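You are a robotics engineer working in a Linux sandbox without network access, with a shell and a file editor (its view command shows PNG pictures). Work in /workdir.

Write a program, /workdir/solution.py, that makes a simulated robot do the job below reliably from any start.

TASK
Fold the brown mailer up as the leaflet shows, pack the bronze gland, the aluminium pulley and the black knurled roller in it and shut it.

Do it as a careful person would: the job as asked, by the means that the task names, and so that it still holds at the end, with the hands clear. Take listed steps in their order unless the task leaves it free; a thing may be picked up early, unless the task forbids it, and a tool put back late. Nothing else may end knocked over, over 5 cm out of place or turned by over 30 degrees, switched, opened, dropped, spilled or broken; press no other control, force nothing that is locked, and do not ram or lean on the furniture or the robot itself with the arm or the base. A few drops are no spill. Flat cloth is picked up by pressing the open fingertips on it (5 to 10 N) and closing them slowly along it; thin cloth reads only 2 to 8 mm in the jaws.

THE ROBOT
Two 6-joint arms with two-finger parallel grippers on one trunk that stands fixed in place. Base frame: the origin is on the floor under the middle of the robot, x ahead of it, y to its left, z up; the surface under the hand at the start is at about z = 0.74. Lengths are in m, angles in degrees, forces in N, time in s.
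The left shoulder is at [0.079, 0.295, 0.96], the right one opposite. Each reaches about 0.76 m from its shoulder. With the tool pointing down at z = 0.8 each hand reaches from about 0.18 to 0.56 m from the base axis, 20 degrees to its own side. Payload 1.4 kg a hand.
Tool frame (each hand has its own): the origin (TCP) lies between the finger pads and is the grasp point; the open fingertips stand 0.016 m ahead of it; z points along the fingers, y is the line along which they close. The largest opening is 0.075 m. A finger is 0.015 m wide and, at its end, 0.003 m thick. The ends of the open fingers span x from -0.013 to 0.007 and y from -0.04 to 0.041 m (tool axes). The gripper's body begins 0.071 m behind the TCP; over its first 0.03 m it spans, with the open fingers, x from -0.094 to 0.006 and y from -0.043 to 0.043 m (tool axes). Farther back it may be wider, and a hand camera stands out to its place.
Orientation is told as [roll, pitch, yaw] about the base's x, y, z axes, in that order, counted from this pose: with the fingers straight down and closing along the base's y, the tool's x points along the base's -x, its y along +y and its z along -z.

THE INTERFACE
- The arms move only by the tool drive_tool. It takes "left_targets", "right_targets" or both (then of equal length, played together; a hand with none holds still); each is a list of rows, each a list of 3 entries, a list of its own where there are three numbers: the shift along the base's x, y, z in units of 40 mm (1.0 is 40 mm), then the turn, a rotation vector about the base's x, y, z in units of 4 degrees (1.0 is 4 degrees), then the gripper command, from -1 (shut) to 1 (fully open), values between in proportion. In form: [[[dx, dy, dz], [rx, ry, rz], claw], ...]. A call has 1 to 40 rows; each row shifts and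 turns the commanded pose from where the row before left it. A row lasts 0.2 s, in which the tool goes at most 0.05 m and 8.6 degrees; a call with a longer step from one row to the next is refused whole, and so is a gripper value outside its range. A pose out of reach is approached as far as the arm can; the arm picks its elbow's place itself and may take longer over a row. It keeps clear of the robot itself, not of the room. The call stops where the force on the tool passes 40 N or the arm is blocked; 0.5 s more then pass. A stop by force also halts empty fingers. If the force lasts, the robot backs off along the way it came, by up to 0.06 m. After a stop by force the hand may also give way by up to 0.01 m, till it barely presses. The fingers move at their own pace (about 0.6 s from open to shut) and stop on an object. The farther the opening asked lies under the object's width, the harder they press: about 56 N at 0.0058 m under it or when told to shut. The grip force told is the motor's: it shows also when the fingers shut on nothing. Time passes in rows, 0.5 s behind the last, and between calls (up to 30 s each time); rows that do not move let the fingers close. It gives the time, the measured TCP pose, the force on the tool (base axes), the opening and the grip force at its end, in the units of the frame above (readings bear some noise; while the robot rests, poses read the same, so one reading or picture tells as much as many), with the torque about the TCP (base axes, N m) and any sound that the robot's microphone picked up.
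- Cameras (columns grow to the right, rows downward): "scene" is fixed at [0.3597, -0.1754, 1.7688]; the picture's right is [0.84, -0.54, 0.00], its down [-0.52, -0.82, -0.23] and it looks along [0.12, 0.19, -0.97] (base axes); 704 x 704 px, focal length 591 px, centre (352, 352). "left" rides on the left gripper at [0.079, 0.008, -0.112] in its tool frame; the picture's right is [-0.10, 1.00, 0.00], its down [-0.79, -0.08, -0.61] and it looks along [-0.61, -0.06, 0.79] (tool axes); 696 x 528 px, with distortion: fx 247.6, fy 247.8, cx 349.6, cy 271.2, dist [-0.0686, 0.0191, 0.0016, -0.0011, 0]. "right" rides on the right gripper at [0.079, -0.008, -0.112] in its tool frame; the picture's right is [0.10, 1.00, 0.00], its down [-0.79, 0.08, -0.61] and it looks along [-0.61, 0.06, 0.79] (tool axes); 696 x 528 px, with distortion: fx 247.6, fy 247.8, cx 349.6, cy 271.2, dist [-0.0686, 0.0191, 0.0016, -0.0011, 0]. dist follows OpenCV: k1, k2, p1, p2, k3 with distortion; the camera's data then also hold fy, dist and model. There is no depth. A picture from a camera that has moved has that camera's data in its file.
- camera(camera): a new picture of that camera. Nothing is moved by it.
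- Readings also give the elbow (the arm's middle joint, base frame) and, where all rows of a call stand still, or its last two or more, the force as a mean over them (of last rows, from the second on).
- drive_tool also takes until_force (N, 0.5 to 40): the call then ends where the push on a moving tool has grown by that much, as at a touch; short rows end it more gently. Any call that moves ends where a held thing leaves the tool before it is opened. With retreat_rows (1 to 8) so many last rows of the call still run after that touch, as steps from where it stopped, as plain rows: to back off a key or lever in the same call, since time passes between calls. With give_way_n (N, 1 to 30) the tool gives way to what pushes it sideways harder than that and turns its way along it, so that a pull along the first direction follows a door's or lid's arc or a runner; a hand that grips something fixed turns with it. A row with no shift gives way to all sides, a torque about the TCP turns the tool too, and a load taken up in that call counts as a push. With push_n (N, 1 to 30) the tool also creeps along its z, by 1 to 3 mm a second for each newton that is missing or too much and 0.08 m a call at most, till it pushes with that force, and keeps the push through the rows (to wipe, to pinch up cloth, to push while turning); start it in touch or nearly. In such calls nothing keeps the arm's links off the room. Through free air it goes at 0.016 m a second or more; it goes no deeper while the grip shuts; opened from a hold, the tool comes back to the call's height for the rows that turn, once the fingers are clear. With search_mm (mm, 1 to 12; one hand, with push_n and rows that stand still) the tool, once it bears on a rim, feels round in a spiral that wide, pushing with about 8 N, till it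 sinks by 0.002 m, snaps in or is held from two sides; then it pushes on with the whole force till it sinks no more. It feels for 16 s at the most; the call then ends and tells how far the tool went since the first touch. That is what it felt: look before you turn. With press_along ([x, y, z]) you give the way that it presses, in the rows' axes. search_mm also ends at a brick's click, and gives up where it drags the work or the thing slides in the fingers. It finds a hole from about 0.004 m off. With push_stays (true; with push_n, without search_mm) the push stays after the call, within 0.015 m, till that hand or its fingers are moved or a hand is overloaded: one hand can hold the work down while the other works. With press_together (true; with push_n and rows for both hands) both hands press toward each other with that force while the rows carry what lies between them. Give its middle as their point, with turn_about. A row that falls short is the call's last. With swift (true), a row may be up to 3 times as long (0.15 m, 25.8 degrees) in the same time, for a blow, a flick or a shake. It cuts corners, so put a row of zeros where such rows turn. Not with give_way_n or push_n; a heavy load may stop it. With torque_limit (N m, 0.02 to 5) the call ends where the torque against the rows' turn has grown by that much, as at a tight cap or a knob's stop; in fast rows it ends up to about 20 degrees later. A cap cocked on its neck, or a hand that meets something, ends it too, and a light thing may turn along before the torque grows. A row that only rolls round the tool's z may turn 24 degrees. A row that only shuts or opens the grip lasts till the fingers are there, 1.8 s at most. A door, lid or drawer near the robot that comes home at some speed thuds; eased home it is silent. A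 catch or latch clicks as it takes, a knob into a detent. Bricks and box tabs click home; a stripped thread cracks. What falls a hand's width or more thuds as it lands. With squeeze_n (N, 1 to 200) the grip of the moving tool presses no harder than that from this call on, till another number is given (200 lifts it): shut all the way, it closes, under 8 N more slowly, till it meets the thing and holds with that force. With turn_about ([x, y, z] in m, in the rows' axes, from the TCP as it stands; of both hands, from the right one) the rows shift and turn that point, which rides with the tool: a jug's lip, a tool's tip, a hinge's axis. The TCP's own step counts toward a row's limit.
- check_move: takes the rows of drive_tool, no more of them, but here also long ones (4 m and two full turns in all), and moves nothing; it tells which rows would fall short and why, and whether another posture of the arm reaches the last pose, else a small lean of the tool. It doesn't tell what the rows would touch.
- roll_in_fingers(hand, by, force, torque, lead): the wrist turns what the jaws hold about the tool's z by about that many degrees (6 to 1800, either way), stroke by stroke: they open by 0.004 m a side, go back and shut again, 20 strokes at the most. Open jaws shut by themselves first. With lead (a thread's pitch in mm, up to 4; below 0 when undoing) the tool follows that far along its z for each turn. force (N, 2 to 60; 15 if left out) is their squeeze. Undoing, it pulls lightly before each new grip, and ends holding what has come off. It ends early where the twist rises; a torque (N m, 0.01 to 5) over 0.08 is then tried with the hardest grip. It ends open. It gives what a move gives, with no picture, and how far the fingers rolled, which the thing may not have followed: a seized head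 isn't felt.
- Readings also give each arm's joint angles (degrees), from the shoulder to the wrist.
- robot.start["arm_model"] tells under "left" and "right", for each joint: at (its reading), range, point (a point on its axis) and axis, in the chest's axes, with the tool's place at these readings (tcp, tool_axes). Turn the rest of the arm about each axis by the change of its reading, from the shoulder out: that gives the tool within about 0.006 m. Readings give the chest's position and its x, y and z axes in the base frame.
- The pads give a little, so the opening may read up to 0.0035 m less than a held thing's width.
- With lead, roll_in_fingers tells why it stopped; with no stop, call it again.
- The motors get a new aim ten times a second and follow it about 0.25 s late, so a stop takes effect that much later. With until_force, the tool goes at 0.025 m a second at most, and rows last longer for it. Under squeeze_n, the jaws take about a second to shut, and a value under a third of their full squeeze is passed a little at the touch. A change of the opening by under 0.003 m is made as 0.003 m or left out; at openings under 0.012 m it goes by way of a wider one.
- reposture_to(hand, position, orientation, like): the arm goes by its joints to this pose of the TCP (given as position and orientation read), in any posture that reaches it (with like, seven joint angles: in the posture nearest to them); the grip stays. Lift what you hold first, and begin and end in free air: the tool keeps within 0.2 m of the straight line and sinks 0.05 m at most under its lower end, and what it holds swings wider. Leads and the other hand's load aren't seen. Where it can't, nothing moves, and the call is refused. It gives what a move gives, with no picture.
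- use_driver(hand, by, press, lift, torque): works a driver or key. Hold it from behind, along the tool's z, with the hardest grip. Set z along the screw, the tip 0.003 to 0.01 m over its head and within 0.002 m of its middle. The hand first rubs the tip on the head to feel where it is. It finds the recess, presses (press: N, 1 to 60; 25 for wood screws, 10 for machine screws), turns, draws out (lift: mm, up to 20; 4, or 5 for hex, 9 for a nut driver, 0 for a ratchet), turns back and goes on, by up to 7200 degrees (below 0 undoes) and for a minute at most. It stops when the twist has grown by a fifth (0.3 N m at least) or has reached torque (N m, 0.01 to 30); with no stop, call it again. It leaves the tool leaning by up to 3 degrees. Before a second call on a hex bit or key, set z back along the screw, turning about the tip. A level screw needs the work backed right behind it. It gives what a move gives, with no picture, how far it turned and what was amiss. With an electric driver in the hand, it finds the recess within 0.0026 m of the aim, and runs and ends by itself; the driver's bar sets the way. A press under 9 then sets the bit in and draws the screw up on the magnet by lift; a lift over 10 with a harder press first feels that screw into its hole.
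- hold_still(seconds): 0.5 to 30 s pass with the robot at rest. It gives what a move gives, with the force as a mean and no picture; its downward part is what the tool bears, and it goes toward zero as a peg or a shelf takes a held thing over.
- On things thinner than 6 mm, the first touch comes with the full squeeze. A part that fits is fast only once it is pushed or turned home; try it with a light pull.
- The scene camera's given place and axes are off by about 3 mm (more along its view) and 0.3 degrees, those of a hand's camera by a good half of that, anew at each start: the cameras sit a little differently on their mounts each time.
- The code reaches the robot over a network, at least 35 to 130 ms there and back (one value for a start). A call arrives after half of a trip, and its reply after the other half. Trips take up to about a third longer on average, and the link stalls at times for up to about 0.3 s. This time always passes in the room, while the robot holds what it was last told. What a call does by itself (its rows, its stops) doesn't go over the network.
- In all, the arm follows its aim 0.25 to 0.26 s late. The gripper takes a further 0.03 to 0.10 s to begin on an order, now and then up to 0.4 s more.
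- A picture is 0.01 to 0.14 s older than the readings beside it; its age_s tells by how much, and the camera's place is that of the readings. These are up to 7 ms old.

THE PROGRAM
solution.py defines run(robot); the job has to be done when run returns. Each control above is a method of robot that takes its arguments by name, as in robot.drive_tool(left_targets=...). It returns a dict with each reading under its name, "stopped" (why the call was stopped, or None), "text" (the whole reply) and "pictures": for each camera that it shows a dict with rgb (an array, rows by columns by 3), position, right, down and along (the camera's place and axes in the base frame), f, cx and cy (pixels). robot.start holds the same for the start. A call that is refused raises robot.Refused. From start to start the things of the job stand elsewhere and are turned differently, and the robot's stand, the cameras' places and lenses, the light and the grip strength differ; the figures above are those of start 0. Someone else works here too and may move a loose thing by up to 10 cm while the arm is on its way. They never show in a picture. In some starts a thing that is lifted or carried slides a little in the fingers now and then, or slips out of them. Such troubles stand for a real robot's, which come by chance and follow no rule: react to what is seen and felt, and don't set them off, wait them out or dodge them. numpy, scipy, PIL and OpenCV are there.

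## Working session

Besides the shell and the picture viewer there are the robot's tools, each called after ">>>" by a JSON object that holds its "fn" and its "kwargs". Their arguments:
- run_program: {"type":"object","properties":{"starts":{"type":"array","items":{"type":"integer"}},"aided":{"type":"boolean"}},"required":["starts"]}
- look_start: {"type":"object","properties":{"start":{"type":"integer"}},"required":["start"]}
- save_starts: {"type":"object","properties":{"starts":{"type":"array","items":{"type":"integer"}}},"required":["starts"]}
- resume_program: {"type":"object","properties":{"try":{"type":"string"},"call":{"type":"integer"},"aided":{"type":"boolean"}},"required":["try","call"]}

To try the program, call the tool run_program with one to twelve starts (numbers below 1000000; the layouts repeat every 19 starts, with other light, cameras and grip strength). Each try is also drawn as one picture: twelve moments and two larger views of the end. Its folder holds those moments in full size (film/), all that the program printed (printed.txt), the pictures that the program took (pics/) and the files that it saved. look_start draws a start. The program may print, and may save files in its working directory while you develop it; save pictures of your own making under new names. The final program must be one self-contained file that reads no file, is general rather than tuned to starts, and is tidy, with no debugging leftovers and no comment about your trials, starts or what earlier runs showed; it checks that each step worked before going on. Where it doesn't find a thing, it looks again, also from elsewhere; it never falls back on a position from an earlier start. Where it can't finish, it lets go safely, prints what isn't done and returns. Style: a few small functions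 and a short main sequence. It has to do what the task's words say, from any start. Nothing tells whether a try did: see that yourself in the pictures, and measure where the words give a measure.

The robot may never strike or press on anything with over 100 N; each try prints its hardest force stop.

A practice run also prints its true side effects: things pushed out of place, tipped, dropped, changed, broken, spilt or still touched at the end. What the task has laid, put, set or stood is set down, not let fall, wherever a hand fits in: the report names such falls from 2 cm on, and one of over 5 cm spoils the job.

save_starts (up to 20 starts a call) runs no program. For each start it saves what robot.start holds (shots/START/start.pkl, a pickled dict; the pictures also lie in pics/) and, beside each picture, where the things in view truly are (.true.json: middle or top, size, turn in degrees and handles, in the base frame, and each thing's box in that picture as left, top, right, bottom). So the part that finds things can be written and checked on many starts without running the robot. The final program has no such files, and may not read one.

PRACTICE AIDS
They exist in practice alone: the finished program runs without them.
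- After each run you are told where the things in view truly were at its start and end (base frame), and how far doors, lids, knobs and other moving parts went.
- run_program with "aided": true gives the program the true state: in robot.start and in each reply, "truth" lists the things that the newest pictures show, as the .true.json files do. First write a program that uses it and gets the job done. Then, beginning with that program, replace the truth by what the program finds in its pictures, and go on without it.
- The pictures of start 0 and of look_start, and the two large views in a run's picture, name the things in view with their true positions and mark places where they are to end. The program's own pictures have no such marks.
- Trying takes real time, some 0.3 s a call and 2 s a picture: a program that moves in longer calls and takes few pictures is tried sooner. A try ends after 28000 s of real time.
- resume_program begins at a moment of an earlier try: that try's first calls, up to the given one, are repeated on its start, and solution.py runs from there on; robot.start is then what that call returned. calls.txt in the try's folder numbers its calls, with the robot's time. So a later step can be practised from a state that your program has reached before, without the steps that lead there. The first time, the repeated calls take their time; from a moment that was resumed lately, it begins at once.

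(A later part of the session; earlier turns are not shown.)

```bash
cd /workdir; cat geo.py; cat dev1.py
```

```text
import cv2
import numpy as np
from scipy import ndimage
from scipy.spatial.transform import Rotation

# Lengths are in mm and angles in degrees. Mailer frame: origin on the table under the middle of
# its floor, X along its length, Y toward the lid, Z up.
TABLE_Z = 740.0
CARD = 3.0
TOOL_DOWN = np.diag([-1.0, 1.0, -1.0])
TIP = 16.0


def turn(axis, degrees):
    axis = np.eye(3)["xyz".index(axis)] if isinstance(axis, str) else np.asarray(axis, float)
    return Rotation.from_rotvec(axis * degrees, degrees=True).as_matrix()


def pose(position=(0, 0, 0), axes=np.eye(3)):
    matrix = np.eye(4)
    matrix[:3, :3], matrix[:3, 3] = axes, position
    return matrix


def place(matrix, points):
    return np.asarray(points, float) @ matrix[:3, :3].T + matrix[:3, 3]


def about(point, axes):
    return pose(np.asarray(point, float) - axes @ np.asarray(point, float), axes)


def mirrored(half):
    return half + [(-x, y) for x, y in half[::-1]]


def die_cut():
    """Panels by name: (parent, point on the crease, axis of the crease, outline when flat)."""
    panels = {
        "floor": (None, None, None, mirrored([(98.3, -54), (98.3, 54)])),
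        "front": ("floor", (0, -54), (-1, 0), mirrored([(95, -120), (95, -54)])),
        "back": ("floor", (0, 54), (1, 0), mirrored([(95, 54), (95, 120)])),
        "lid": ("back", (0, 120), (1, 0), mirrored([(87, 120), (87, 224.5)])),
        "flap": ("lid", (0, 224.5), (1, 0), mirrored([(82.5, 224.5), (82.5, 264), (80, 274), (73, 281), (63, 284)])),
    }
    ear = [(95, 57), (141, 57), (145, 61), (145, 102), (121, 116), (95, 118)]
    sides = {
        "outer": ("floor", [(98.3, -55), (164.3, -55), (164.3, 55), (98.3, 55)]),
        "top": ("outer", [(164.3, -51), (171, -51), (171, 51), (164.3, 51)]),
        "inner": ("top", [(171, -51), (235.5, -48.3), (235.5, 48.3), (171, 51)]),
        "back ear": ("back", ear),
        "front ear": ("front", [(x, -y) for x, y in ear[::-1]]),
        "wing": ("lid", [(87, 122), (99, 124), (110, 129), (122, 138), (133, 151), (144, 167), (144, 198), (87, 218)]),
    }
    for side, sign in (("left", -1), ("right", 1)):
        for name, (parent, outline) in sides.items():
            parent = f"{side} {parent}" if parent in sides else parent
            corners = [(sign * x, y) for x, y in outline][::sign]
            panels[f"{side} {name}"] = (parent, (sign * outline[0][0], 0), (0, -sign), corners)
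    return panels


PANELS = die_cut()


def panel_poses(folds):
    """Where each panel's flat coordinates lie in the mailer frame, for the given crease angles."""
    poses = {}
    for name, (parent, point, axis, _) in PANELS.items():
        if parent is None:
            poses[name] = pose((0, 0, CARD / 2))
        else:
            poses[name] = poses[parent] @ about((*point, 0), turn((*axis, 0), folds.get(name, 0.0)))
    return poses


class View:
    """A picture with its lens and the camera's pose in the base frame."""

    def __init__(self, picture):
        self.rgb = picture["rgb"]
        self.focal = np.array([picture["f"], picture.get("fy", picture["f"])])
        self.centre = np.array([picture["cx"], picture["cy"]]) - 0.5
        self.dist = np.array(picture.get("dist", np.zeros(5)), float)
        axes = Rotation.from_matrix(np.array([picture[k] for k in ("right", "down", "along")]).T).as_matrix()
        self.pose = pose(1000 * np.array(picture["position"]), axes)

    def pixels(self, points):
        """Pixels of points given in the camera's own frame."""
        depth = np.maximum(points[..., 2], 1.0)
        x, y = (np.clip(points[..., i] / depth, -2, 2) for i in (0, 1))
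        k1, k2, p1, p2, _ = self.dist
        r = x * x + y * y
        gain = 1 + k1 * r + k2 * r * r
        bent = x * gain + 2 * p1 * x * y + p2 * (r + 2 * x * x), y * gain + p1 * (r + 2 * y * y) + 2 * p2 * x * y
        return np.stack(bent, -1) * self.focal + self.centre

    def project(self, points):
        return self.pixels(place(np.linalg.inv(self.pose), points))


def joint_axes(model, angles):
    """Points on the axes of an arm's joints, their directions, and the tool's pose (base frame)."""
    chain, points, axes = pose((0, 0, 960)), [], []
    for point, axis, at, angle in zip(model["point"], model["axis"], model["at"], angles):
        point = 1000 * np.array(point)
        points.append(place(chain, point))
        axes.append(chain[:3, :3] @ axis)
        chain = chain @ about(point, turn(axis, angle - at))
    return np.array(points), np.array(axes), chain @ pose(1000 * np.array(model["tcp"]), np.array(model["tool_axes"]).T)
np.set_printoptions(precision=1,suppress=True,linewidth=200); STATE=None
JOINTS=[0,1,3,4,5,6]; KP=np.array([80,80,80,10,10,10.])
def down(yaw=0,lean=0,toward=0):
    "tool down; yaw: direction (box deg) in which the body side (-x) points; fingers then lean by `lean` to point toward direction `toward`"
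    return turn('z',toward)@turn('y',-lean)@turn('z',-toward)@turn('z',yaw)@TOOL_DOWN
def rotvec(R): return Rotation.from_matrix(R).as_rotvec(degrees=True)
class Arm:
    def __init__(s,h,r,cal):
        s.h=h; s.model=r['arm_model'][h] if 'arm_model' in r else ARM[h]; s.cal=np.array(cal); s.bias=np.zeros(3); s.update(r); s.cmd=s.read.copy(); s.grip=np.clip(r[h+'_opening']/0.0375-1,-1,1); s.grip=-1 if s.grip<-0.8 else s.grip
    def update(s,r):
        s.read=reading(r,s.h)@pose((0,0,TIP)); s.q=np.array(r[s.h+'_joint angles']); s.force=np.array(r[s.h+'_ft_force']); s.opening=1000*r[s.h+'_opening']
    def jac(s,q):
        P,A,T=joint_axes(s.model,q); T=T@pose((0,0,TIP))
        return np.r_[np.cross(np.radians(A),T[:3,3]-P).T,A.T][:,JOINTS],T
    def ik(s,T,q):
        q=q.copy()
        for i in range(12):
            J,F=s.jac(q); e=np.r_[T[:3,3]-F[:3,3],rotvec(T[:3,:3]@F[:3,:3].T)]
            if np.abs(e).max()<0.2: break
            dq=np.linalg.solve(J.T@J+1e-3*np.eye(6),J.T@e); q[JOINTS]+=dq*min(1,25/np.abs(dq).max())
        return q
    def err(s,q): return s.jac(q)[0]@s.cal[:6]+np.r_[s.cal[6:9],0,0,0]
    def true(s):
        e=s.err(s.q); return pose(s.read[:3,3]+e[:3],turn(e[3:],1)@s.read[:3,:3])
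    def command(s,T,q,F=None,at=(0,0,0),Mo=(0,0,0)):
        q=s.ik(T,q); e=s.err(q); C=pose(T[:3,3]-e[:3]+s.bias,turn(e[3:],-1)@T[:3,:3])
        if F is not None and np.any(F):
            J,A=s.jac(q); dq=np.zeros(7); dq[JOINTS]=np.degrees((np.degrees(J[:3].T@F)/1000+J[3:].T@(np.cross(T[:3,:3]@np.array(at,float),F)/1000+Mo))/KP); B=s.jac(q+dq)[1]
            if np.linalg.norm((B-A)[:3,3])>135: print('OFFSET',s.h,(B-A)[:3,3],F,file=__import__('sys').stderr)
            C=pose(C[:3,3]+B[:3,3]-A[:3,3],B[:3,:3]@A[:3,:3].T@C[:3,:3])
        return C,q
SHORT={'front wall':'F','back wall':'B','lid':'Lid','tuck flap':'Fl'}
class Dev:
    def __init__(s,robot,start,M=None):
        s.robot=robot; s.fake=type(robot).__name__=='Fake'; s.r=robot.start; s.T={}; s.take(s.r)
        s.arm={h:Arm(h,s.r,CAL[start,h]) for h in('left','right')}
        s.log=[]
        if STATE and not s.fake:
            for h,(c,g,b) in STATE['arm'].items(): s.arm[h].cmd=np.array(c); s.arm[h].grip=g; s.arm[h].bias=np.array(b)
            s.T={**STATE['T'],**s.T}
        s.note()
        if 'brown mailer' not in s.T: s.look(quiet=True)
        s.frame()
    def note(s,**k):
        if s.fake: return
        s.log.append(dict(time=s.r['time'],T=dict(s.T),arm={h:(a.cmd.tolist(),float(a.grip),a.bias.tolist()) for h,a in s.arm.items()},q={h:a.q for h,a in s.arm.items()},read={h:a.read for h,a in s.arm.items()},**k))
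        __import__('pickle').dump(s.log,open('log.pkl','wb'))
    def take(s,r):
        t=r.get('truth') or []
        if isinstance(t,dict): t=t['things']
        for x in t: s.T[x['name']]=x
        return t
    def frame(s):
        m=s.T['brown mailer']; s.M=pose([*(1000*np.array(m['centre'][:2])),740],turn('z',m['yaw']))
    def look(s,*cams,quiet=False):
        seen={}
        for c in cams or ['scene']:
            s.pic=s.robot.camera(camera=c)
            for x in s.take(s.pic): seen[x['name']]=x
        m=s.T['brown mailer']; A={}
        for n,x in sorted(seen.items()):
            if 'now' in x and abs(x['now'])>0.9: w=n[13:]; A[SHORT.get(w,''.join(k[0] for k in w.split()))]=round(x['now'])
        if not quiet: print('  LOOK',place(np.linalg.inv(s.M),1000*np.array(m['centre']))[:2].round(),m['yaw'],'tilt',m['tilt'],' '.join(f'{k}={v}' for k,v in A.items()))
        s.A=__import__('collections').defaultdict(lambda:60*s.fake,{SHORT.get(n[13:],''.join(k[0] for k in n[13:].split())):x['now'] for n,x in s.T.items() if 'now' in x and not s.fake})
    def seen(s,h):
        "tip by the hand camera, flat blank only"
        p=s.robot.camera(camera=h); s.take(p); a=s.arm[h]; tool=reading(s.r,h)
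        x,n,m,e=fit_camera(View(p['pictures'][h]),s.M,tool,a.opening); R=tool[:3,:3]
        x=x-np.r_[R@a.cal[9:12]+np.cross(np.radians(R@a.cal[12:]),R@[-79,0,128]),R@a.cal[12:]]; x-=a.err(a.q)
        print('  SEEN extra',x[:3]@s.M[:3,:3],x[3:]@s.M[:3,:3],n,m)
    def tip(s,h,off=(0,0,0)): return place(np.linalg.inv(s.M)@s.arm[h].true(),off)
    def go(s,left=None,right=None,step=40,off=(0,0,0),tag='',soft=False,**kw):
        P={h:v for h,v in(('left',left),('right',right)) if v}
        rows={h:[] for h in P}; Q={h:s.arm[h].q for h in P}
        for i in range(max(map(len,P.values()))):
            D={};n=1
            for h,v in P.items():
                a=s.arm[h]; w=v[min(i,len(v)-1)]; F=None; at=off if h==list(P)[0] else (0,0,0); Mo=np.zeros(3)
                for x in w[2:]:
                    if isinstance(x,dict): at=x.get('at',at); Mo=s.M[:3,:3]@np.array(x.get('M',Mo),float)
                    elif np.ndim(x): F=s.M[:3,:3]@np.array(x,float)
                    else: a.grip=x
                C,Q[h]=a.command(s.M@pose(w[0],w[1])@pose(-np.array(at,float)),Q[h],F,at,Mo)
                dp=place(C,(0,0,-TIP))-place(a.cmd,(0,0,-TIP)); dr=rotvec(C[:3,:3]@a.cmd[:3,:3].T)
                n=max(n,int(np.ceil(np.linalg.norm(dp)/step-1e-6)),int(np.ceil(np.linalg.norm(dr)/8))); D[h]=dp,dr; a.cmd=C
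            for h,(dp,dr) in D.items(): rows[h]+=[[list(dp/n/40),list(dr/n/4),float(s.arm[h].grip)]]*n
        N=len(rows[h])
        for i in range(0,N,40):
            s.r=s.robot.drive_tool(**{h+'_targets':v[i:i+40] for h,v in rows.items()},**kw)
            for a in s.arm.values(): a.update(s.r)
            if s.r['stopped']:
                print('  STOP',s.r['stopped'][:85],'of',N)
                if 'until_force' not in kw and not soft: s.look('left','right','scene'); raise SystemExit
                for h in P: s.arm[h].cmd=s.arm[h].read.copy()
                break
        for h in P:
            a=s.arm[h]; w=P[h][-1]; gap=np.linalg.norm((a.cmd-a.read)[:3,3])
            if not any(np.ndim(x) for x in w[2:]) and tag=='-' and 'short by' not in s.r['text']:
                if np.linalg.norm((a.cmd-a.read)[:3,3]-a.bias)>9: print('  GAP',h,(a.cmd-a.read)[:3,3],a.bias)
                a.bias+=0.4*np.clip((a.cmd-a.read)[:3,3]-a.bias,-8,8)
            if 'short by' in s.r['text'] and gap>10 and not any(np.ndim(x) for x in w[2:]): a.cmd=a.read.copy(); a.cmd[:3,3]+=a.bias; print('  RESYNC',h)
        s.note(rows=rows,free={h:not any(np.ndim(x) for x in P[h][-1][2:]) and tag=='-' for h in P})
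        ex=[l for l in s.r['text'].split('\n') if not l.startswith(('left_','right_','chest','time','left joints','right joints','truth','stops so far'))]
        ex=[e for e in ex if not e.startswith('stopped in')]
        if tag!='-' or ex: print(tag,*[f"{h[0]} {s.tip(h,off)} F{s.arm[h].force@s.M[:3,:3]} o{s.arm[h].opening:.0f}" for h in P],*[e.split('as far as the arm can')[-1][:130] for e in ex])
        return s.r
def hand(side,out=0,fwd=0,yaw=0,swing=0):
    return turn('z',-side*swing)@turn('x',fwd)@turn('y',side*out)@turn('z',90+side*yaw)@TOOL_DOWN
def polar(h,u,a,r,t=0):
    u=np.array(u,float); z=np.array([0,0,1.]); c,s=np.cos(np.radians(a)),np.sin(np.radians(a))
    return np.array(h,float)+r*(u*c+z*s)+t*(z*c-u*s)
H={-1:'left',1:'right'}
def hold(d,side,xy,R,n=22,above=110):
    h=H[side]; p=np.array([*xy,5.])
    d.go(**{h:[(p-above*R[:,2],R,-1),(p,R)]},step=25,tag='-')
    d.go(**{h:[(p-[0,0,2],R,(0,0,-n))]},step=12,tag='hold')
def away(d,side,dist=100):
    a=d.arm[H[side]]; T=np.linalg.inv(d.M)@a.true(); d.go(**{H[side]:[(T[:3,3],T[:3,:3]),(T[:3,3]-dist*T[:3,2],T[:3,:3])]},step=15,tag='-')
V=lambda *a:np.array(a,float)
def radial(side,xy):
    v=V(*xy[:2])-[60,-300*side]; return turn('z',np.degrees(np.arctan2(v[1],v[0])))@turn('y',-np.interp(np.hypot(*v),[380,500,600,700],[0,22,37,52]))@TOOL_DOWN
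def park(d):
    M=d.M; d.M=pose((0,0,740)); P=lambda n:1000*np.array(d.T[n]['centre'][:2])
    d.go(**{H[s]:[(V(330,-s*300,170),radial(s,(330,-s*300)),1)] for s in(-1,1)},tag='-'); d.look(quiet=True)
    for n,s,to in(('bronze gland',-1,(350,440)),('aluminium pulley',-1,(450,440)),('black knurled roller',1,(380,-440))):
        h=H[s]; q=V(*to,3); Q=radial(s,q); old=V(0,0)
        while np.abs(P(n)-old).max()>4:
            old=P(n); p=V(*old,3); R=radial(s,p); p=p+6*R[:,2]*[1,1,0]; d.go(**{h:[(p+[0,0,60],R,1),(p+[0,0,35],R)]},step=30,tag='-'); d.look(h,'scene',quiet=True)
        d.go(**{h:[(p,R)]},step=20,tag='-'); d.go(**{h:[(p,R,-1)]},squeeze_n=30,tag='-')
        d.go(**{h:[(p+[0,0,30],R),(q+[0,0,30],Q),(q+[0,0,10],Q),(q,Q)]},step=30,tag='-'); d.go(**{h:[(q,Q,1)]},squeeze_n=200,tag='-'); d.go(**{h:[(q+[0,0,90],Q)]},tag='-')
    d.M=M

def settle(d,h,p,R,at=(0,0,0),*extra):
    "go to p in free air, correcting by the readings"
    p=V(*p); e=0*p
    for k in range(3):
        d.go(**{h:[(p+e,R,*extra)]},off=at,step=15,tag='-'); m=p-d.tip(h,at); e=e+0.8*m
        if np.abs(m[:2]).max()<1: break
    return e*[1,1,0]
def back_pinch(d,side,then):
    h=H[side]; p=V(109*side,48.9,3); R=lambda a:hand(side,0,a,90); at=(0,36.5*side,0); F=(0,-5,-25); go=lambda *w,**k:d.go(**{h:list(w)},**k)
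    go((p+[0,0,50],R(-2),0.867),(p+[0,0,15],R(-2)),off=at,tag='-'); p=p+settle(d,h,p+[0,0,6],R(-2),at); print(d.tip(h,at),d.arm[h].opening)
    if not d.fake: d.seen(h)
    go((p,R(-2)),(p,R(-2),(0,0,F[2])),off=at,step=10,tag='-')
    go((p,R(-2),-1,F),off=at,squeeze_n=18,tag='-'); o=d.arm[h].opening
    go(*[(p,R(a),F,dict(M=(0.25,0,0))) for a in(8,15,20)],off=(0,side*(o/2+2),0),step=10,tag=f'rolled {o}'); d.look(h)
    assert d.A['B']>10
    then()
    go((p,R(20),1,(0,0,-10)),off=at,squeeze_n=200,tag='-')
    go((p,R(20)),(p+[5*side,-25,45],R(20)),off=at,step=20,tag='-'); d.look(h)
I=np.interp
def L(d,tag=''):
    d.look('left','right','scene')
    if tag: print('==',tag,d.r['time'])
def back2(d,a0=40):
    hold(d,1,(185,0),hand(1,35,0,0),above=110,n=20)
    R=lambda a:hand(-1,I(a,[45,95,130,170],[68,62,30,20]),0,I(a,[95,135],[0,80]),I(a,[45,90,120,170],[8,-8,-25,-10]))
    C=lambda a,X=-55:(polar((X,54,1.5),(0,1,0),a,I(a,[95,130],[190,86]),I(a,[95,130],[-8,-4])),R(a))
    S=lambda a:(C(a,-110)[0],hand(-1,62,0,0,20))
    d.go(left=[S(a0-10),C(a0-10)]+[C(a) for a in(45,60,80,90,100,110,120,130,140,150)],step=20); d.robot.hold_still(seconds=20); L(d)
    d.go(left=[C(a) for a in range(140,69,-10)]+[S(70)],step=30,tag='-'); away(d,1,70); L(d); d.frame()
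def ear_point(s,e,a,w,r=38,z=31,t=-4):
    n=f"{H[s]} {e} ear"; return place(panel_poses({e:w,n:a})[n],(s*(95+r),(54+z)*(1 if e=='back' else -1),t))
def ear(d,s,e,top=150):
    w=d.A[e[0].upper()] if not d.fake else 82; h=H[s]
    R=(lambda a:hand(s,60,0,0,I(a,[0,90,150],[0,5,35]))) if e=='back' else (lambda a:hand(s,40,0,90,I(a,[0,90,150],[15,0,0])))
    C=lambda a:(ear_point(s,e,a,w),R(a)); p=C(-25)[0]; go=lambda *w,**k:d.go(**{h:list(w)},**k)
    if e=='back': go((V(s*200,0,70),R(0),-1),(V(s*185,p[1],p[2]+15),R(0)),C(-25),tag='-')
    else: go((p+[0,0,70],R(0),-1),C(-25),tag='-')
    for A in((0,20,40,60,80),(100,120,135,top)): go(*[C(a) for a in A],step=12); L(d)
    p=C(60)[0]; go(*[C(a) for a in(125,100,80,60)],(p+[s*50,-10*(e=='back'),45],R(60)),step=25,tag='-'); L(d)

BASE=pose((0,0,740)); CANON=turn('z',-90)
def planar(x,y,yaw): return pose((x,y,740),turn('z',yaw))
def where(d): return V(*d.M[:2,3],np.degrees(np.arctan2(d.M[1,0],d.M[0,0])))
def wrap(a): return (a+180)%360-180
def presser(s,p): return CANON@hand(s,20,I(np.hypot(p[0]-60,p[1]+300*s),[400,520],[0,18]),90)
SPOTS=[(s*x,y,0) for s in(-1,1) for x,y in((205,0),(131,0),(118,87),(118,-87),(112,175),(50,255),(60,170),(60,-90))]
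def slide(d,goal,edge,press=9):
    now=where(d); e=V(*goal)-now; e[2]=wrap(e[2]); poses=[planar(*(now+e*t)) for t in np.linspace(0,1,2+int(abs(e[2])/12))]
    P=np.array([place(M,SPOTS) for M in poses])
    ok={s:((P[...,0]>max(265,edge+20))&(np.hypot(P[...,0]-60,P[...,1]+300*s)<500)&(np.hypot(P[...,0]-60,P[...,1]+300*s)>240)).all(0) for s in(-1,1)}
    gap,i,j=max(((P[:,i,1]-P[:,j,1]).min(),i,j) for i in np.flatnonzero(ok[-1]) for j in np.flatnonzero(ok[1])); print('stroke',now,e,SPOTS[i],SPOTS[j],gap)
    T={-1:P[:,i]-[0,0,740],1:P[:,j]-[0,0,740]}; M=d.M; d.M=BASE; up=lambda z:V(0,0,z); R={s:presser(s,max(T[s],key=lambda p:np.hypot(p[0]-60,p[1]+300*s))) for s in T}
    both=lambda f,**k:d.go(**{H[s]:f(s,T[s],R[s]) for s in T},**k)
    both(lambda s,t,R:[(t[0]+up(60),R,-1),(t[0]+up(8),R)],step=40,tag='-')
    drag=lambda a,b:(b-a)/max(np.linalg.norm(b-a),1)*(0.35*press+1.5)
    both(lambda s,t,R:[(t[0]+up(2),R,up(-press)),(t[0]+up(2),R,up(-press))],step=10,tag='-')
    both(lambda s,t,R:[(b+up(2),R,up(-press)+drag(a,b)) for a,b in zip(t,t[1:])],step=15,tag='slide')
    both(lambda s,t,R:[(t[-1]+up(2),R,up(-press)),(t[-1]+up(4),R),(t[-1]+up(70),R)],step=25,tag='-')
    d.M=M
    if d.fake: d.T['brown mailer'].update(centre=[goal[0]/1000,goal[1]/1000,.741],yaw=goal[2])
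    d.look('left','right','scene',quiet=True); d.frame()
def shift(d,goal,edge,tol=(12,4),**k):
    for n in range(8):
        now=where(d); e=V(*goal)-now; e[2]=wrap(e[2])
        if np.hypot(*e[:2])<tol[0] and abs(e[2])<tol[1]: print('at',now); return
        f=1 if d.fake else 1.15; slide(d,now+e*min(f,42/max(abs(e[2]),1)),edge,**k)
def front(d):
    h='right'; p=V(22,-47,3); Q=lambda a:hand(1,0,-a,90); at=(0,-38.5,0); F=(0,3,-24); go=lambda *w,**k:d.go(**{h:list(w)},**k)
    R=lambda a:hand(-1,I(a,[20,60,140],[58,55,25]),0,0,I(a,[20,90,140],[95,100,115]))
    C=lambda a,f=0,r=0:(polar((-55,-54,1.5),(0,-1,0),a,r or I(a,[20,45,130],[51,52,54]),I(a,[20,50],[-9,-3])),R(a),polar((0,0,0),(0,-1,0),a,0,f))
    d.go(left=[(V(-55,-190,70),R(0),-1),(V(-55,-185,25),R(0))],right=[(p+[0,0,60]-Q(-2)@V(*at),Q(-2),1),(p+[0,0,15]-Q(-2)@V(*at),Q(-2))],tag='-')
    p=p+settle(d,h,p+[0,0,6],Q(-2),at); print(d.tip(h,at),d.arm[h].opening)
    go((p,Q(-2)),(p,Q(-2),(0,0,F[2])),off=at,step=10,tag='-')
    go((p,Q(-2),-1,F),off=at,squeeze_n=14,tag='-'); o=d.arm[h].opening
    for A in((6,12),(17,22)): go(*[(p,Q(a),-1,F,dict(M=(-0.25,0,0))) for a in A],off=(0,-(o/2+2),0),step=10,squeeze_n=14,tag=f'rolled {o}'); print(d.r['right_grip_force'])
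    d.look(h)
    assert d.A['F']>12
    d.go(left=[(V(-55,-135,10),R(0)),C(17),C(23)],step=15,tag='under'); d.look('left')
    go((p,Q(22),1,(0,0,-15)),off=at,squeeze_n=200,tag='-')
    go((p,Q(22)),(p+[0,25,35],Q(25)),off=at,step=20,tag='-')
    hold(d,1,(-15,15),hand(1,0,-25,90),above=35,n=20); L(d); assert d.A['F']>8; d.frame()
    sweep(d,'left',C,(35,50,65,80,95,110,125,140,147),6,9); L(d); assert d.A['F']>120
    d.robot.hold_still(seconds=20); L(d)
    d.go(left=[C(a) for a in(135,120,100,80,62)]+[C(62,0,90),(V(-100,-230,130),hand(-1,30,0,0,80))],step=30,tag='-'); away(d,1,110); L(d,'front'); d.frame()
def carry(d,goal,s=1,X=25):
    "grip the front wall and move the box"
    h=H[s]; a=d.A['F'] if not d.fake else 80; R=hand(s,8,3,90); p=polar((s*X,-54,1.5),(0,-1,0),max(a,85),42); go=lambda *w,**k:d.go(**{h:list(w)},**k)
    go((p-70*R[:,2],R,0),(p,R),step=25,tag='-'); go((p,R,-1),squeeze_n=15,tag='grip')
    now=where(d); e=V(*goal)-now; e[2]=wrap(e[2]); W=[np.linalg.inv(d.M)@planar(*(now+e*t)) for t in np.linspace(0,1,2+int(abs(e[2])/12))[1:]]
    go(*[(place(T,p),T[:3,:3]@R) for T in W],step=25,tag='carried'); p,R=place(W[-1],p),W[-1][:3,:3]@R
    go((p,R,0),squeeze_n=200,tag='-'); go((p-70*R[:,2],R),step=25,tag='-')
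    if d.fake: d.T['brown mailer'].update(centre=[goal[0]/1000,goal[1]/1000,.741],yaw=goal[2])
    L(d,'carried'); d.frame(); print('at',where(d))
def back1(d):
    R=lambda a:hand(-1,60,0,0,I(a,[0,60,100],[22,5,-5])); C=lambda a,X=-62:(polar((X,54,1.5),(0,1,0),a,186,-8),R(a))
    d.go(left=[(V(-200,100,110),R(0),-1),(V(-130,235,60),R(0))],tag='-')
    def under(): d.go(left=[C(6,-120),C(6),C(13)],step=20,tag='under'); d.look('left')
    back_pinch(d,1,under)
    hold(d,1,(55,-10),hand(1,30,8,90),above=60,n=15); d.look('left','right'); d.frame(); assert d.A['B']>6
    d.go(left=[C(a) for a in(20,30,45,60,75,90)],step=20); L(d)
    d.go(left=[C(a) for a in(75,60,45,33)]+[C(33,-130)],step=25,tag='-'); away(d,1,110); L(d,'back1'); d.frame(); assert d.A['B']>25

def sweep(d,h,C,angles,f,most):
    "follow the arc C(a)=(tip,R) in steps, learning the load from the lag"
    side=np.zeros(3)
    for a in angles:
        p,R=C(a)[:2]; n=C(a+1)[0]-C(a-1)[0]; n/=np.linalg.norm(n); side-=n*(side@n)
        d.go(**{h:[(p+side,R,f*n)]},step=12,tag='-'); e=(p-d.tip(h))*(not d.fake)
        f=np.clip(f+0.2*(e@n),0.01,most); side+=np.clip(0.6*(e-n*(e@n)),-4,4); print(f'  sw{a} {e@n:.0f} {e-n*(e@n)} f{f:.1f}',end='')
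    print()
```

```bash
cd /workdir; cat e.py; cat dry.py; cat hand.py; cat mk.sh res.py mont.py off.py; cat fit0.py; cat cal.py; cat /tmp/c.py; cat /tmp/t3.py
```

```text
def run(robot):
    d=Dev(robot,10)
    if d.fake: d.T['brown mailer'].update(centre=[.392,-.045,.741],yaw=-162)
    L(d); d.frame()
    front(d); carry(d,(360,20,-90)); back1(d); back2(d,d.A['B'] if not d.fake else 38); L(d,'back2')
    for s in(-1,1):
        hold(d,-s,(-s*45,5),hand(-s,25,3,90),above=130,n=18)
        ear(d,s,'back'); ear(d,s,'front'); away(d,-s,130); L(d,'ears')
import sys,pickle,importlib.util,io,contextlib,traceback
from hand import *
from off import truth
from fit0 import reading
class Fake:
    class Refused(Exception): pass
    angle=60
    def __init__(s,n):
        s.start=pickle.load(open(f'/workdir/shots/{n%19}/start.pkl','rb')); s.truth=list(truth(n%19).values()); s.start['truth']=s.truth
        s.T={h:reading(s.start,h) for h in('left','right')}; s.q={h:np.array(s.start[h+'_joint angles']) for h in s.T}; s.g={h:1 for h in s.T}; s.n=0; s.t=0
    def reply(s):
        r=dict(s.start,stopped=None,text='',time=s.t)
        for h,T in s.T.items():
            r[h+'_position']=list(T[:3,3]/1000); r[h+'_orientation']=list(Rotation.from_matrix(T[:3,:3]@TOOL_DOWN).as_euler('xyz',degrees=True)); r[h+'_joint angles']=list(s.q[h]); r[h+'_opening']=(s.g[h]+1)*.0375; r[h+'_ft_force']=[0,0,9.]
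        return r
    def camera(s,camera): return s.reply()
    def hold_still(s,seconds): return s.reply()
    def drive_tool(s,left_targets=None,right_targets=None,**kw):
        rows={h:v for h,v in(('left',left_targets),('right',right_targets)) if v}; s.n+=1; W={}; N=len(list(rows.values())[0]); s.t+=N*.2+.6
        def note(k,v,i,extra=''):
            if k not in W or v<W[k][0]: W[k]=(v,f'{k}={v:.0f}@{i+1}/{N}{extra}')
        for i in range(N):
            for h,v in rows.items():
                d,r,g=v[i]; T=s.T[h]; s.T[h]=pose(T[:3,3]+40*np.array(d),turn(r,4)@T[:3,:3]); s.g[h]=g
                if np.linalg.norm(d)>1.25 or np.linalg.norm(r)>2.15: note('STEP',0,i)
                s.q[h],e=ik(h,s.T[h]@pose((0,0,TIP)),s.q[h]); lim=np.array(ARM[h]['range']); m=np.minimum(s.q[h]-lim[:,0],lim[:,1]-s.q[h])[JOINTS]
                if e>1: note(h[0]+' UNREACH',-e,i,f' J{m.argmin()+1}')
                elif m.min()<4: note(h[0]+f' J{m.argmin()+1}',m.min(),i)
            if i%3 and i<N-1: continue
            A={}
            for h in s.T:
                A[h]={n:place(s.T[h],v) for n,v in hand_parts((s.g[h]+1)*37.5).items() if n[:2] not in('f1','f3')}; P,Ax,_=joint_axes(ARM[h],s.q[h])
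                A[h].update(drum=cyl(P[5],Ax[5],34,-5,47),j4=cyl(P[4],Ax[4],34,-35,35))
                if h in rows:
                    for k,v in A[h].items():
                        v=dense(v); d=min(np.where((v[:,2]>800)&(v[:,2]<890),v[:,0]-178,99).min(),np.where((v[:,2]>890)&(abs(v[:,1])<200),v[:,0]-150,99).min())
                        if d<8: note(h[0]+' keepout',d,i,' '+k)
            for a,v in A['left'].items():
                for b,u in A['right'].items():
                    if np.linalg.norm(v.mean(0)-u.mean(0))<140:
                        d=min(sd(v,dense(u)),sd(u,dense(v)))
                        if d<8: note('hands',d,i,f' {a}-{b}')
        if W:
            ln=[f.lineno-s.base for f in traceback.extract_stack() if f.filename.endswith('solution.py') and f.name!='go']
            print(f'call {s.n} e.py:{ln}',*[v[1] for v in W.values()],sep='  ',file=sys.stderr)
        return s.reply()
spec=importlib.util.spec_from_file_location('sol','/workdir/solution.py'); m=importlib.util.module_from_spec(spec); spec.loader.exec_module(m)
f=Fake(int(sys.argv[1])); f.base=len(open('solution.py').readlines())-len(open('e.py').readlines())
with contextlib.redirect_stdout(io.StringIO()): m.run(f)
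print('dry ok',f.n,'calls',round(f.t),'s')
from geo import *
from cal import ARM
from scipy.spatial import ConvexHull
np.set_printoptions(precision=0,suppress=True,linewidth=200)
JOINTS=[0,1,3,4,5,6]
def down(yaw=0,lean=0,toward=0): return turn('z',toward)@turn('y',-lean)@turn('z',-toward)@turn('z',yaw)@TOOL_DOWN
def rotvec(R): return Rotation.from_matrix(R).as_rotvec(degrees=True)
def box(x0,x1,y0,y1,z0,z1): return np.array([(x,y,z) for x in(x0,x1) for y in(y0,y1) for z in(z0,z1)],float)
def cyl(c,axis,r,h0,h1,n=10):
    axis=np.array(axis,float); axis=axis/np.linalg.norm(axis); u=np.cross(axis,[.3,.5,.8]); u/=np.linalg.norm(u); v=np.cross(axis,u)
    return np.array([np.array(c)+h*axis+r*(np.cos(a)*u+np.sin(a)*v) for h in(h0,h1) for a in np.arange(n)*2*np.pi/n])
FZ=[(16,-6,5,2),(0,-18,6,5),(-20,-42,6,10),(-40,-70,6,20),(-55,-90,6,30),(-71,-92,6,30)]
def hand_parts(opening):
    "convex parts in the TCP frame"
    g=opening/2; P={}
    for s in(-1,1):
        for i,(a,b) in enumerate(zip(FZ,FZ[1:])):
            P[f'f{i}{"-+"[s>0]}']=np.array([(x,s*(g+y),z) for z,x0,x1,t in(a,b) for x in(x0,x1) for y in(0,t)],float)
    P['body']=box(-94,6,-45,45,-101,-71); P['motor']=cyl((-44,0,0),(0,0,-1),29,101,200)
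    c=np.array([79,0,-112.]); al=np.array([-.61,0,.79]); dn=np.array([-.79,0,-.61])
    P['cam']=np.array([c+a*al+b*dn+[0,y,0] for a in(0,-20) for b in(-11,11) for y in(-20,20)])
    P['stick']=box(-20,75,-10,10,-126,-118)
    return P
def ik(h,T,q=None):
    m=ARM[h]; q=np.array(m['at'] if q is None else q,float)
    for i in range(60):
        P,A,F=joint_axes(m,q); F=F@pose((0,0,TIP)); J=np.r_[np.cross(np.radians(A),F[:3,3]-P).T,3*A.T][:,JOINTS]
        e=np.r_[T[:3,3]-F[:3,3],3*rotvec(T[:3,:3]@F[:3,:3].T)]
        if np.abs(e).max()<0.2: break
        dq=np.linalg.solve(J.T@J+1e-2*np.eye(6),J.T@e); q[JOINTS]+=dq*min(1,15/np.abs(dq).max())
        q=np.clip(q,*np.array(m['range']).T)
    return q,np.abs(e).max()
def arm_parts(h,M,p,R,opening=0):
    T=M@pose(p,R); q,e=ik(h,T); P,A,F=joint_axes(ARM[h],q); I=np.linalg.inv(M)
    parts={n:place(pose(p,R)@pose((0,0,-TIP)),v) for n,v in hand_parts(opening).items()}
    if e<1:
        L=np.linalg.norm(P[4]-P[3])
        for n,v in dict(drum=cyl(P[5],A[5],34,-5,47),j4=cyl(P[4],A[4],34,-35,35),fore=cyl(P[3],P[4]-P[3],30,0,L),upper=cyl(P[1],P[3]-P[1],35,0,264)).items(): parts[n]=place(I,v)
    lim=np.array(ARM[h]['range']); marg=np.minimum(q-lim[:,0],lim[:,1]-q)[JOINTS]
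    return parts,q[JOINTS],e,marg.min()
def outline_pts(o,step=5):
    o=np.array(o,float); lo,hi=o.min(0),o.max(0)
    G=[(x,y) for x in np.arange(lo[0],hi[0],step) for y in np.arange(lo[1],hi[1],step) if cv2.pointPolygonTest(np.float32(o),(x,y),False)>0]
    for a,b in zip(o,np.roll(o,-1,0)): G+=list(np.linspace(a,b,int(np.linalg.norm(b-a)/2)+2))
    return np.c_[np.array(G),np.zeros(len(G))]
PTS={n:outline_pts(v[3]) for n,v in PANELS.items()}
def sd(hull,pts): E=ConvexHull(hull).equations; return (pts@E[:,:3].T+E[:,3]).max(1).min()
def dense(v):
    i,j=np.triu_indices(len(v),1); return np.vstack([v]+[v[i]*t+v[j]*(1-t) for t in(.25,.5,.75)])
def F(**k):
    "F=front B=back L=lid Fl=flap; e,o,t,i,w with optional l/r prefix"
    full={'e':['front ear','back ear'],'fe':['front ear'],'be':['back ear'],'o':['outer'],'t':['top'],'i':['inner'],'w':['wing']}; out={}
    for n,a in k.items():
        if n in('F','B','L','Fl'): out[dict(F='front',B='back',L='lid',Fl='flap')[n]]=a; continue
        sides=['left','right']
        if n not in full: sides=[dict(l='left',r='right')[n[0]]]; n=n[1:]
        for s in sides:
            for w in full[n]: out[f'{s} {w}']=a
    return out
SCENES=[]
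def check(tag,folds,left=None,right=None,xc=400,yc=0,near=12,draw=False,yaw=-90):
    M=pose((xc,yc,740),turn('z',yaw)); PP=panel_poses(folds); pts={n:place(PP[n],PTS[n]) for n in PANELS}; out=[]; A={}
    plate=place(np.linalg.inv(M),box(-100,178,-450,450,800,890)); trunk=place(np.linalg.inv(M),box(-100,150,-200,200,890,1200))
    for h,w in(('left',left),('right',right)):
        if w is None: continue
        parts,q,e,marg=arm_parts(h,M,*w); A[h]=parts; s=f'{h[0].upper()}:'+(f' UNREACH {e:.0f} {q}' if e>1 else f' lim{marg:.0f}{q}' if marg<10 else '')
        for n,P in pts.items():
            d,k=min((sd(v,P)-1.5,k) for k,v in parts.items())
            if d<near: s+=f' {"".join(x[0] for x in n.split()) if " " in n else n}/{k}={d:.0f}'
        d,k=min((v[:,2].min(),k) for k,v in parts.items() if k[:2] not in('f0','f1'))
        if d<near: s+=f' table/{k}={d:.0f}'
        d,k=min((min(sd(plate,dense(v)),sd(trunk,dense(v))),k) for k,v in parts.items() if k!='upper')
        if d<25: s+=f' plate/{k}={d:.0f}'
        out.append(s)
    if len(A)==2:
        d,k=min((min(sd(v,dense(u)),sd(u,dense(v))),a+'-'+b) for a,v in A['left'].items() for b,u in A['right'].items() if np.linalg.norm(v.mean(0)-u.mean(0))<220) if any(np.linalg.norm(v.mean(0)-u.mean(0))<220 for v in A['left'].values() for u in A['right'].values()) else (99,'')
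        if d<20: out.append(f'hands {k}={d:.0f}')
    print(tag,' | '.join(out))
    if draw: SCENES.append((tag,PP,A))
def render(w=400):
    rows=[]
    for tag,PP,A in SCENES:
        ims=[]
        for ax,c in[(((1,0,0),(0,0,-1)),(0,0,140)),(((0,1,0),(0,0,-1)),(0,0,140)),(((1,0,0),(0,-1,0)),(0,20,0))]:
            im=np.full((int(w*.75),w,3),255,np.uint8); f=lambda P:np.round(((P-c)@np.array(ax).T*w/520+[w/2,w*.375])*16).astype(np.int32)
            for n,v in PANELS.items(): cv2.polylines(im,[f(place(PP[n],np.c_[np.array(v[3],float),np.zeros(len(v[3]))]))],True,(30,90,160),1,cv2.LINE_AA,4)
            for h,parts in A.items():
                for k,v in parts.items():
                    if k!='upper': cv2.polylines(im,[cv2.convexHull(f(v))],True,(200,60,0) if h=='left' else (0,140,0),1,cv2.LINE_AA,4)
            cv2.putText(im,tag,(3,12),0,.4,(0,0,0)); ims.append(im)
        rows.append(np.hstack(ims))
    cv2.imwrite('/workdir/v/a.png',np.vstack(rows))
def hand(side,out=0,fwd=0,yaw=0,swing=0):
    "side -1 left/+1 right; yaw 0: default (closing along X), 90: body side inward (closing along Y); out: hand leans outward; fwd: hand leans toward robot; swing: about Z, + = fingers point toward lid"
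    return turn('z',-side*swing)@turn('x',fwd)@turn('y',side*out)@turn('z',90+side*yaw)@TOOL_DOWN
def arcp(r,a): return r*np.cos(np.radians(a)),1.5+r*np.sin(np.radians(a))
#!/bin/bash
cd /workdir; cat "$@" | grep -v '^from geo import' > /workdir/solution.py; python3 -m py_compile solution.py
"res.py RUN CALL|t=TIME : writes state.py for a resume"
import sys,pickle,numpy as np
from off import rundir
d=rundir(sys.argv[1]); C=[(int(l.split()[0]),float(l.split()[1]),l.split()[3]) for l in open(d+'/calls.txt') if l[0].isdigit()]
a=sys.argv[2]; n,t,k=[c for c in C if c[1]<=float(a[2:])+.06][-1] if a.startswith('t=') else C[-1] if a=='end' else [c for c in C if c[0]==int(a)][0]
log=pickle.load(open(d+'/log.pkl','rb')); i=max(i for i,e in enumerate(log) if e['time']<=t+.11); e=log[i]; T=log[min(i+1,len(log)-1)]['T']
open('state.py','w').write('STATE='+repr(dict(arm=e['arm'],T={k:{x:v[x] for x in v if x in('name','centre','yaw','tilt','now')} for k,v in T.items()}))+'\n'); print(d.split('/')[-1],'call',n,t,k,'log',e['time'])
import sys,glob,os
from PIL import Image,ImageDraw
run=sys.argv[1]
if run=='last': run=sorted(glob.glob('/workdir/runs/*'))[-1]
elif not os.path.isdir(run): run=sorted(glob.glob(f'/workdir/runs/{run}*'))[-1]
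pat=sys.argv[2] if len(sys.argv)>2 else ''
sl=eval('slice('+sys.argv[3]+')') if len(sys.argv)>3 else slice(None)
cols=int(sys.argv[4]) if len(sys.argv)>4 else 3
w=int(sys.argv[5]) if len(sys.argv)>5 else 520
F=[f for f in sorted(glob.glob(run+'/pics/*.png'),key=lambda f:(int(os.path.basename(f).split('_')[0]),f)) if any(p in os.path.basename(f) for p in pat.split(',')) and '/000_' not in f][sl]
ims=[Image.open(f) for f in F]; ims=[i.resize((w,int(i.height*w/i.width)),Image.LANCZOS) for i in ims]
h=max(i.height for i in ims)
W=Image.new('RGB',(cols*w,h*((len(F)+cols-1)//cols)))
for k,(f,i) in enumerate(zip(F,ims)):
    ImageDraw.Draw(i).text((3,3),os.path.basename(f),fill=(255,255,0)); W.paste(i,((k%cols)*w,(k//cols)*h))
W.save('/workdir/v/a.png'); print(run,len(F))
import json,glob,os,pickle,cv2,numpy as np
np.set_printoptions(precision=1,suppress=True,linewidth=200)
def loadpic(f):
    f=f[:-4] if f.endswith('.png') else f
    c={k:(np.array(v) if isinstance(v,list) else v) for k,v in json.load(open(f+'.json')).items()}; c['rgb']=cv2.imread(f+'.png')[...,::-1].copy(); return c
def rundir(r): return sorted(glob.glob('/workdir/runs/*'))[-1] if r=='last' else sorted(glob.glob(f'/workdir/runs/{r}*'))[-1]
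def truth(s):
    T={}
    for c in ['scene','left','right']:
        for t in json.load(open(f'/workdir/shots/{s}/pics/000_{c}.true.json'))['things']: T[t['name']]=t
    return T
def truepose(T):
    from geo import PANELS,pose,turn
    A=[[0,0]];B=[T['brown mailer']['centre'][:2]]
    C={'front ear':(118.8,-85.7),'back ear':(118.8,85.7),'outer wall':(131.4,0),'wall top':(167.8,0),'inner wall':(203.5,0),'lid wing':(111.2,172.5)}
    for n,t in T.items():
        w=n.split()[2:]
        if w and w[0] in('left','right'): x,y=C[' '.join(w[1:])]; A.append([x if w[0]=='right' else -x,y]); B.append(t['centre'][:2])
    A=np.array(A,float);B=1000*np.array(B); a=A-A.mean(0); b=B-B.mean(0)
    yaw=np.degrees(np.arctan2((a[:,0]*b[:,1]-a[:,1]*b[:,0]).sum(),(a*b).sum())); R=turn('z',yaw)
    return pose([*(B.mean(0)-R[:2,:2]@A.mean(0)),740],R)
from geo import *
NAMES=list(PANELS)
def cut_edges(spacing=4.0):
    rows=[]
    for index,(name,(parent,point,axis,outline)) in enumerate(PANELS.items()):
        rings=[outline]+([[(x-2.4,y-11.3),(x-2.4,y+11.3),(x+2.4,y+11.3),(x+2.4,y-11.3)] for x in(-92,92) for y in(-28.4,28.4)] if parent is None else [])
        for k,ring in enumerate(rings):
            ring=np.array(ring,float)
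            for a,b in zip(ring,np.roll(ring,-1,0)):
                L=np.linalg.norm(b-a); n=max(1,int(L/spacing)); t=(b-a)/L; out=np.array([t[1],-t[0]])
                for s in (np.arange(n)+.5)/n:
                    p=a+s*(b-a)
                    crease=k==0 and any(cv2.pointPolygonTest(np.float32(o[3]),tuple(p+0.5*out),False)>0 for o in PANELS.values())
                    notch=(abs(p[0])<14 and p[1]<-119) or (abs(p[0])>235 and 16<abs(p[1])<41)
                    if not notch: rows.append((index,*p,*out,crease))
    return np.array(rows)
EDGES=cut_edges()
def hand_mask(v,tool,opening):
    m=np.zeros(v.rgb.shape[:2],np.uint8); g=opening/2
    parts=[[(x,s*(g+y),z) for x,y,z in[(7,-1,17),(7,3,17),(-7,-1,17),(-7,3,17),(8,0,-72),(8,32,-72),(8,32,-55),(-92,0,-55),(-92,32,-55)]] for s in(-1,1)]
    parts.append([(x,y,z) for x in(8,-95) for y in(-62,62) for z in(-68,-95)])
    for p in parts:
        uv=v.project(place(tool,p)); cv2.fillConvexPoly(m,cv2.convexHull(np.round(uv).astype(np.int32)),1)
    return cv2.dilate(m,np.ones((9,9),np.uint8))>0
def sample(im,uv): return cv2.remap(im,uv[...,0].astype(np.float32),uv[...,1].astype(np.float32),cv2.INTER_LINEAR,borderMode=cv2.BORDER_REPLICATE)
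def fit_camera(v,M,tool,opening,draw=None,free=None):
    "returns correction x (shift mm, rotvec deg about the tip) of the camera, flat blank"
    E=EDGES[EDGES[:,5]==0]; P=place(M,np.c_[E[:,1:3],np.full(len(E),CARD)]); N=np.c_[E[:,3:5],0*E[:,0]]@M[:3,:3].T; Tn=np.cross(N,[0,0,1])
    rgb=v.rgb.astype(np.float32); L=np.log(cv2.GaussianBlur(rgb,(0,0),1.0)+12)
    coarse=cv2.GaussianBlur(np.clip((L[...,0]-L[...,1]),-0.05,0.15),(0,0),1.5)
    lin=cv2.GaussianBlur(rgb[...,0],(0,0),0.7)
    hid=hand_mask(v,tool,opening).astype(np.float32) if tool is not None else 0*lin
    c=place(tool,(0,0,TIP)) if tool is not None else M[:3,3]
    def pr(x,Q): return v.pixels(place(np.linalg.inv(pose(x[:3])@about(c,turn(x[3:],1))@v.pose),Q))
    x=np.zeros(6); H,W=lin.shape
    for K in [30,20,12,8,5,4,3,3]:
        uv=pr(x,P); t=pr(x,P+Tn)-uv; n=np.c_[t[:,1],-t[:,0]]; n/=np.linalg.norm(n,axis=1)[:,None]+1e-9
        n*=np.sign(((pr(x,P+N)-uv)*n).sum(1))[:,None]
        s=np.arange(-K,K+.1,.5); Q=uv[:,None]+s[None,:,None]*n[:,None]
        prof=sample(coarse if K>6 else lin,Q); g=prof[:,:-2]-prof[:,2:]
        if K<=6: g=g/(prof.max(1)[:,None]+10)
        g=g*(sample(hid,Q)[:,1:-1]<0.1)
        j=np.argmax(g*np.exp(-.5*(s[1:-1]/K)**2),1); r=np.arange(len(j)); j=np.clip(j,1,g.shape[1]-2)
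        a,b,cc=g[r,j-1],g[r,j],g[r,j+1]; d=s[j+1]+0.25*np.clip((a-cc)/np.minimum(a-2*b+cc,-1e-9),-1,1)
        depth=place(np.linalg.inv(v.pose),P)[:,2]
        ok=(b>(0.012 if K>6 else 0.04))&(uv>4).all(1)&(uv[:,0]<W-4)&(uv[:,1]<H-4)&(depth>30)&(sample(hid,uv[None])[0]<.1)
        tgt=uv+d[:,None]*n
        for it in range(5):
            u0=pr(x,P[ok]); res=((tgt[ok]-u0)*n[ok]).sum(1)
            J=np.stack([((pr(x+0.05*e,P[ok])-u0)*n[ok]).sum(1)/0.05 for e in np.eye(6)],1)
            sc=max(K/6,0.6); w=1/(1+(res/sc)**2)/sc**2/4
            pri=np.diag(1/np.array([6,6,6,3,3,3.])**2)
            x=x+np.linalg.solve(J.T@(w[:,None]*J)+pri,J.T@(w*res)-pri@x)
    if draw is not None:
        im=v.rgb.copy()
        for p,q in zip(pr(x,P[ok]),np.abs(res)<1): cv2.circle(im,tuple(np.round(p*16).astype(int)),16,(0,0,255) if q else (255,0,0),-1,cv2.LINE_AA,4)
        draw.append(im)
    return x,int((np.abs(res)<1).sum()),int(ok.sum()),np.median(np.abs(res))
def reading(r,h): return pose(1000*np.array(r[h+'_position']),Rotation.from_euler('xyz',r[h+'_orientation'],degrees=True).as_matrix()@TOOL_DOWN)
CAL={(16, 'left'): [0.84, -0.6, 1.8, -0.66, 3.43, 1.06, 6.22, -4.0, 3.1, -0.86, -0.4, 0.09, 0.03, -0.05, 0.01], (16, 'right'): [0.02, -0.63, 1.28, -1.37, -0.12, 1.59, 0.38, -2.88, 2.06, 0.97, -1.33, -3.09, 0.08, 0.28, 0.1], (10, 'left'): [-0.48, -0.1, 0.9, -1.15, -1.08, -3.91, 0.45, -2.22, 2.86, -2.06, 1.2, 1.02, 0.19, -0.07, -0.03], (10, 'right'): [-0.33, -1.01, 2.1, 1.61, -0.75, 3.89, 17.03, -3.8, 0.36, 1.23, -2.06, 1.17, 0.23, 0.27, 0.16], (11, 'left'): [0.6, -0.33, 1.7, 1.53, 1.38, 0.21, 15.57, -0.89, 2.72, -0.44, -0.49, -1.28, 0.18, -0.0, 0.03], (11, 'right'): [-0.14, -0.41, 0.8, 2.52, 0.42, 1.32, 14.59, 2.23, -1.99, -1.87, 0.11, 1.56, 0.01, 0.08, 0.0]}
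ARM={'left': {'at': [15.37, 12.53, 0.0, 97.27, 70.15, 90.02, 15.37], 'range': [[-148.0, 173.0], [-88.0, 118.0], [0.0, 0.0], [2.0, 175.0], [-88.0, 88.0], [2.0, 178.0], [-118.0, 118.0]], 'point': [[0.06, 0.3, -0.0409], [0.0793, 0.2947, 0.0], [0.0793, 0.2947, 0.0], [0.1345, 0.2795, 0.2577], [0.3764, 0.213, 0.2312], [0.4145, 0.2026, 0.1572], [0.3765, 0.213, 0.1219]], 'axis': [[0.0, 0.0, -1.0], [0.265, 0.9643, 0.0], [0.0, 0.0, 0.0], [0.265, 0.9643, 0.0], [0.265, 0.9643, 0.0], [0.9643, -0.265, 0.0009], [-0.001, -0.0001, 1.0]], 'slides': [False, False, False, False, False, False, False], 'tcp': [0.3326, 0.2131, -0.0091], 'tool_axes': [[-1.0, -0.0001, -0.001], [-0.0001, 1.0, 0.0001], [0.001, 0.0001, -1.0]]}, 'right': {'at': [46.22, 21.23, 0.0, 81.17, 77.44, 89.7, 45.97], 'range': [[-148.0, 173.0], [-88.0, 118.0], [0.0, 0.0], [2.0, 175.0], [-88.0, 88.0], [2.0, 178.0], [-118.0, 118.0]], 'point': [[0.06, -0.3, -0.0409], [0.0738, -0.2855, 0.0], [0.0738, -0.2855, 0.0], [0.14, -0.2165, 0.2461], [0.3145, -0.0345, 0.2521], [0.342, -0.0058, 0.1782], [0.3146, -0.0341, 0.1428]], 'axis': [[0.0, 0.0, 1.0], [-0.7219, 0.6919, 0.0], [0.0, 0.0, 0.0], [-0.7219, 0.6919, 0.0], [-0.7219, 0.6919, 0.0], [-0.6919, -0.7219, -0.0029], [-0.0017, 0.0057, -1.0]], 'slides': [False, False, False, False, False, False, False], 'tcp': [0.2703, -0.0336, 0.0119], 'tool_axes': [[-1.0, -0.0044, 0.0017], [-0.0044, 1.0, 0.0057], [-0.0017, 0.0057, -1.0]]}}
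import sys; sys.path.insert(0,'/workdir')
from hand import *
V=lambda *a:np.array(a,float)
def polar(h,u,a,r,t=0):
    u=np.array(u,float); z=np.array([0,0,1.]); c,s=np.cos(np.radians(a)),np.sin(np.radians(a))
    return np.array(h,float)+r*(u*c+z*s)+t*(z*c-u*s)
import sys; sys.path.insert(0,'/workdir')
from fit0 import *; from off import *
ALL=pickle.load(open('/tmp/all.pkl','rb')); out={}
for key,rows in ALL.items():
    As=[];bs=[]
    for x,n,m,P,A,tool,q in rows:
        c=place(tool,(0,0,TIP)); R=tool[:3,:3]; cam=place(tool,(79,0,-112))
        cols=[np.r_[np.cross(np.radians(A[j]),c-P[j]),A[j]] for j in(0,1,3,4,5,6)]+[np.eye(6)[i] for i in range(3)]
        cols+=[np.r_[R[:,i],0,0,0] for i in range(3)]+[np.r_[np.cross(np.radians(R[:,i]),c-cam),R[:,i]] for i in range(3)]
        As.append(np.array(cols).T); bs.append(x)
    A=np.vstack(As); b=np.hstack(bs); w=np.tile([1/.5]*3+[1/.2]*3,len(bs))
    pri=np.diag(1/np.array([2]*6+[10]*3+[1.2]*3+[.2]*3)**2)
    p=np.linalg.solve(A.T@(A*w[:,None]**2)+pri,A.T@(b*w*w)); out[key]=np.round(p,2).tolist()
open('/workdir/cal.py','w').write('CAL='+repr(out)+'\n'); print(out)
```

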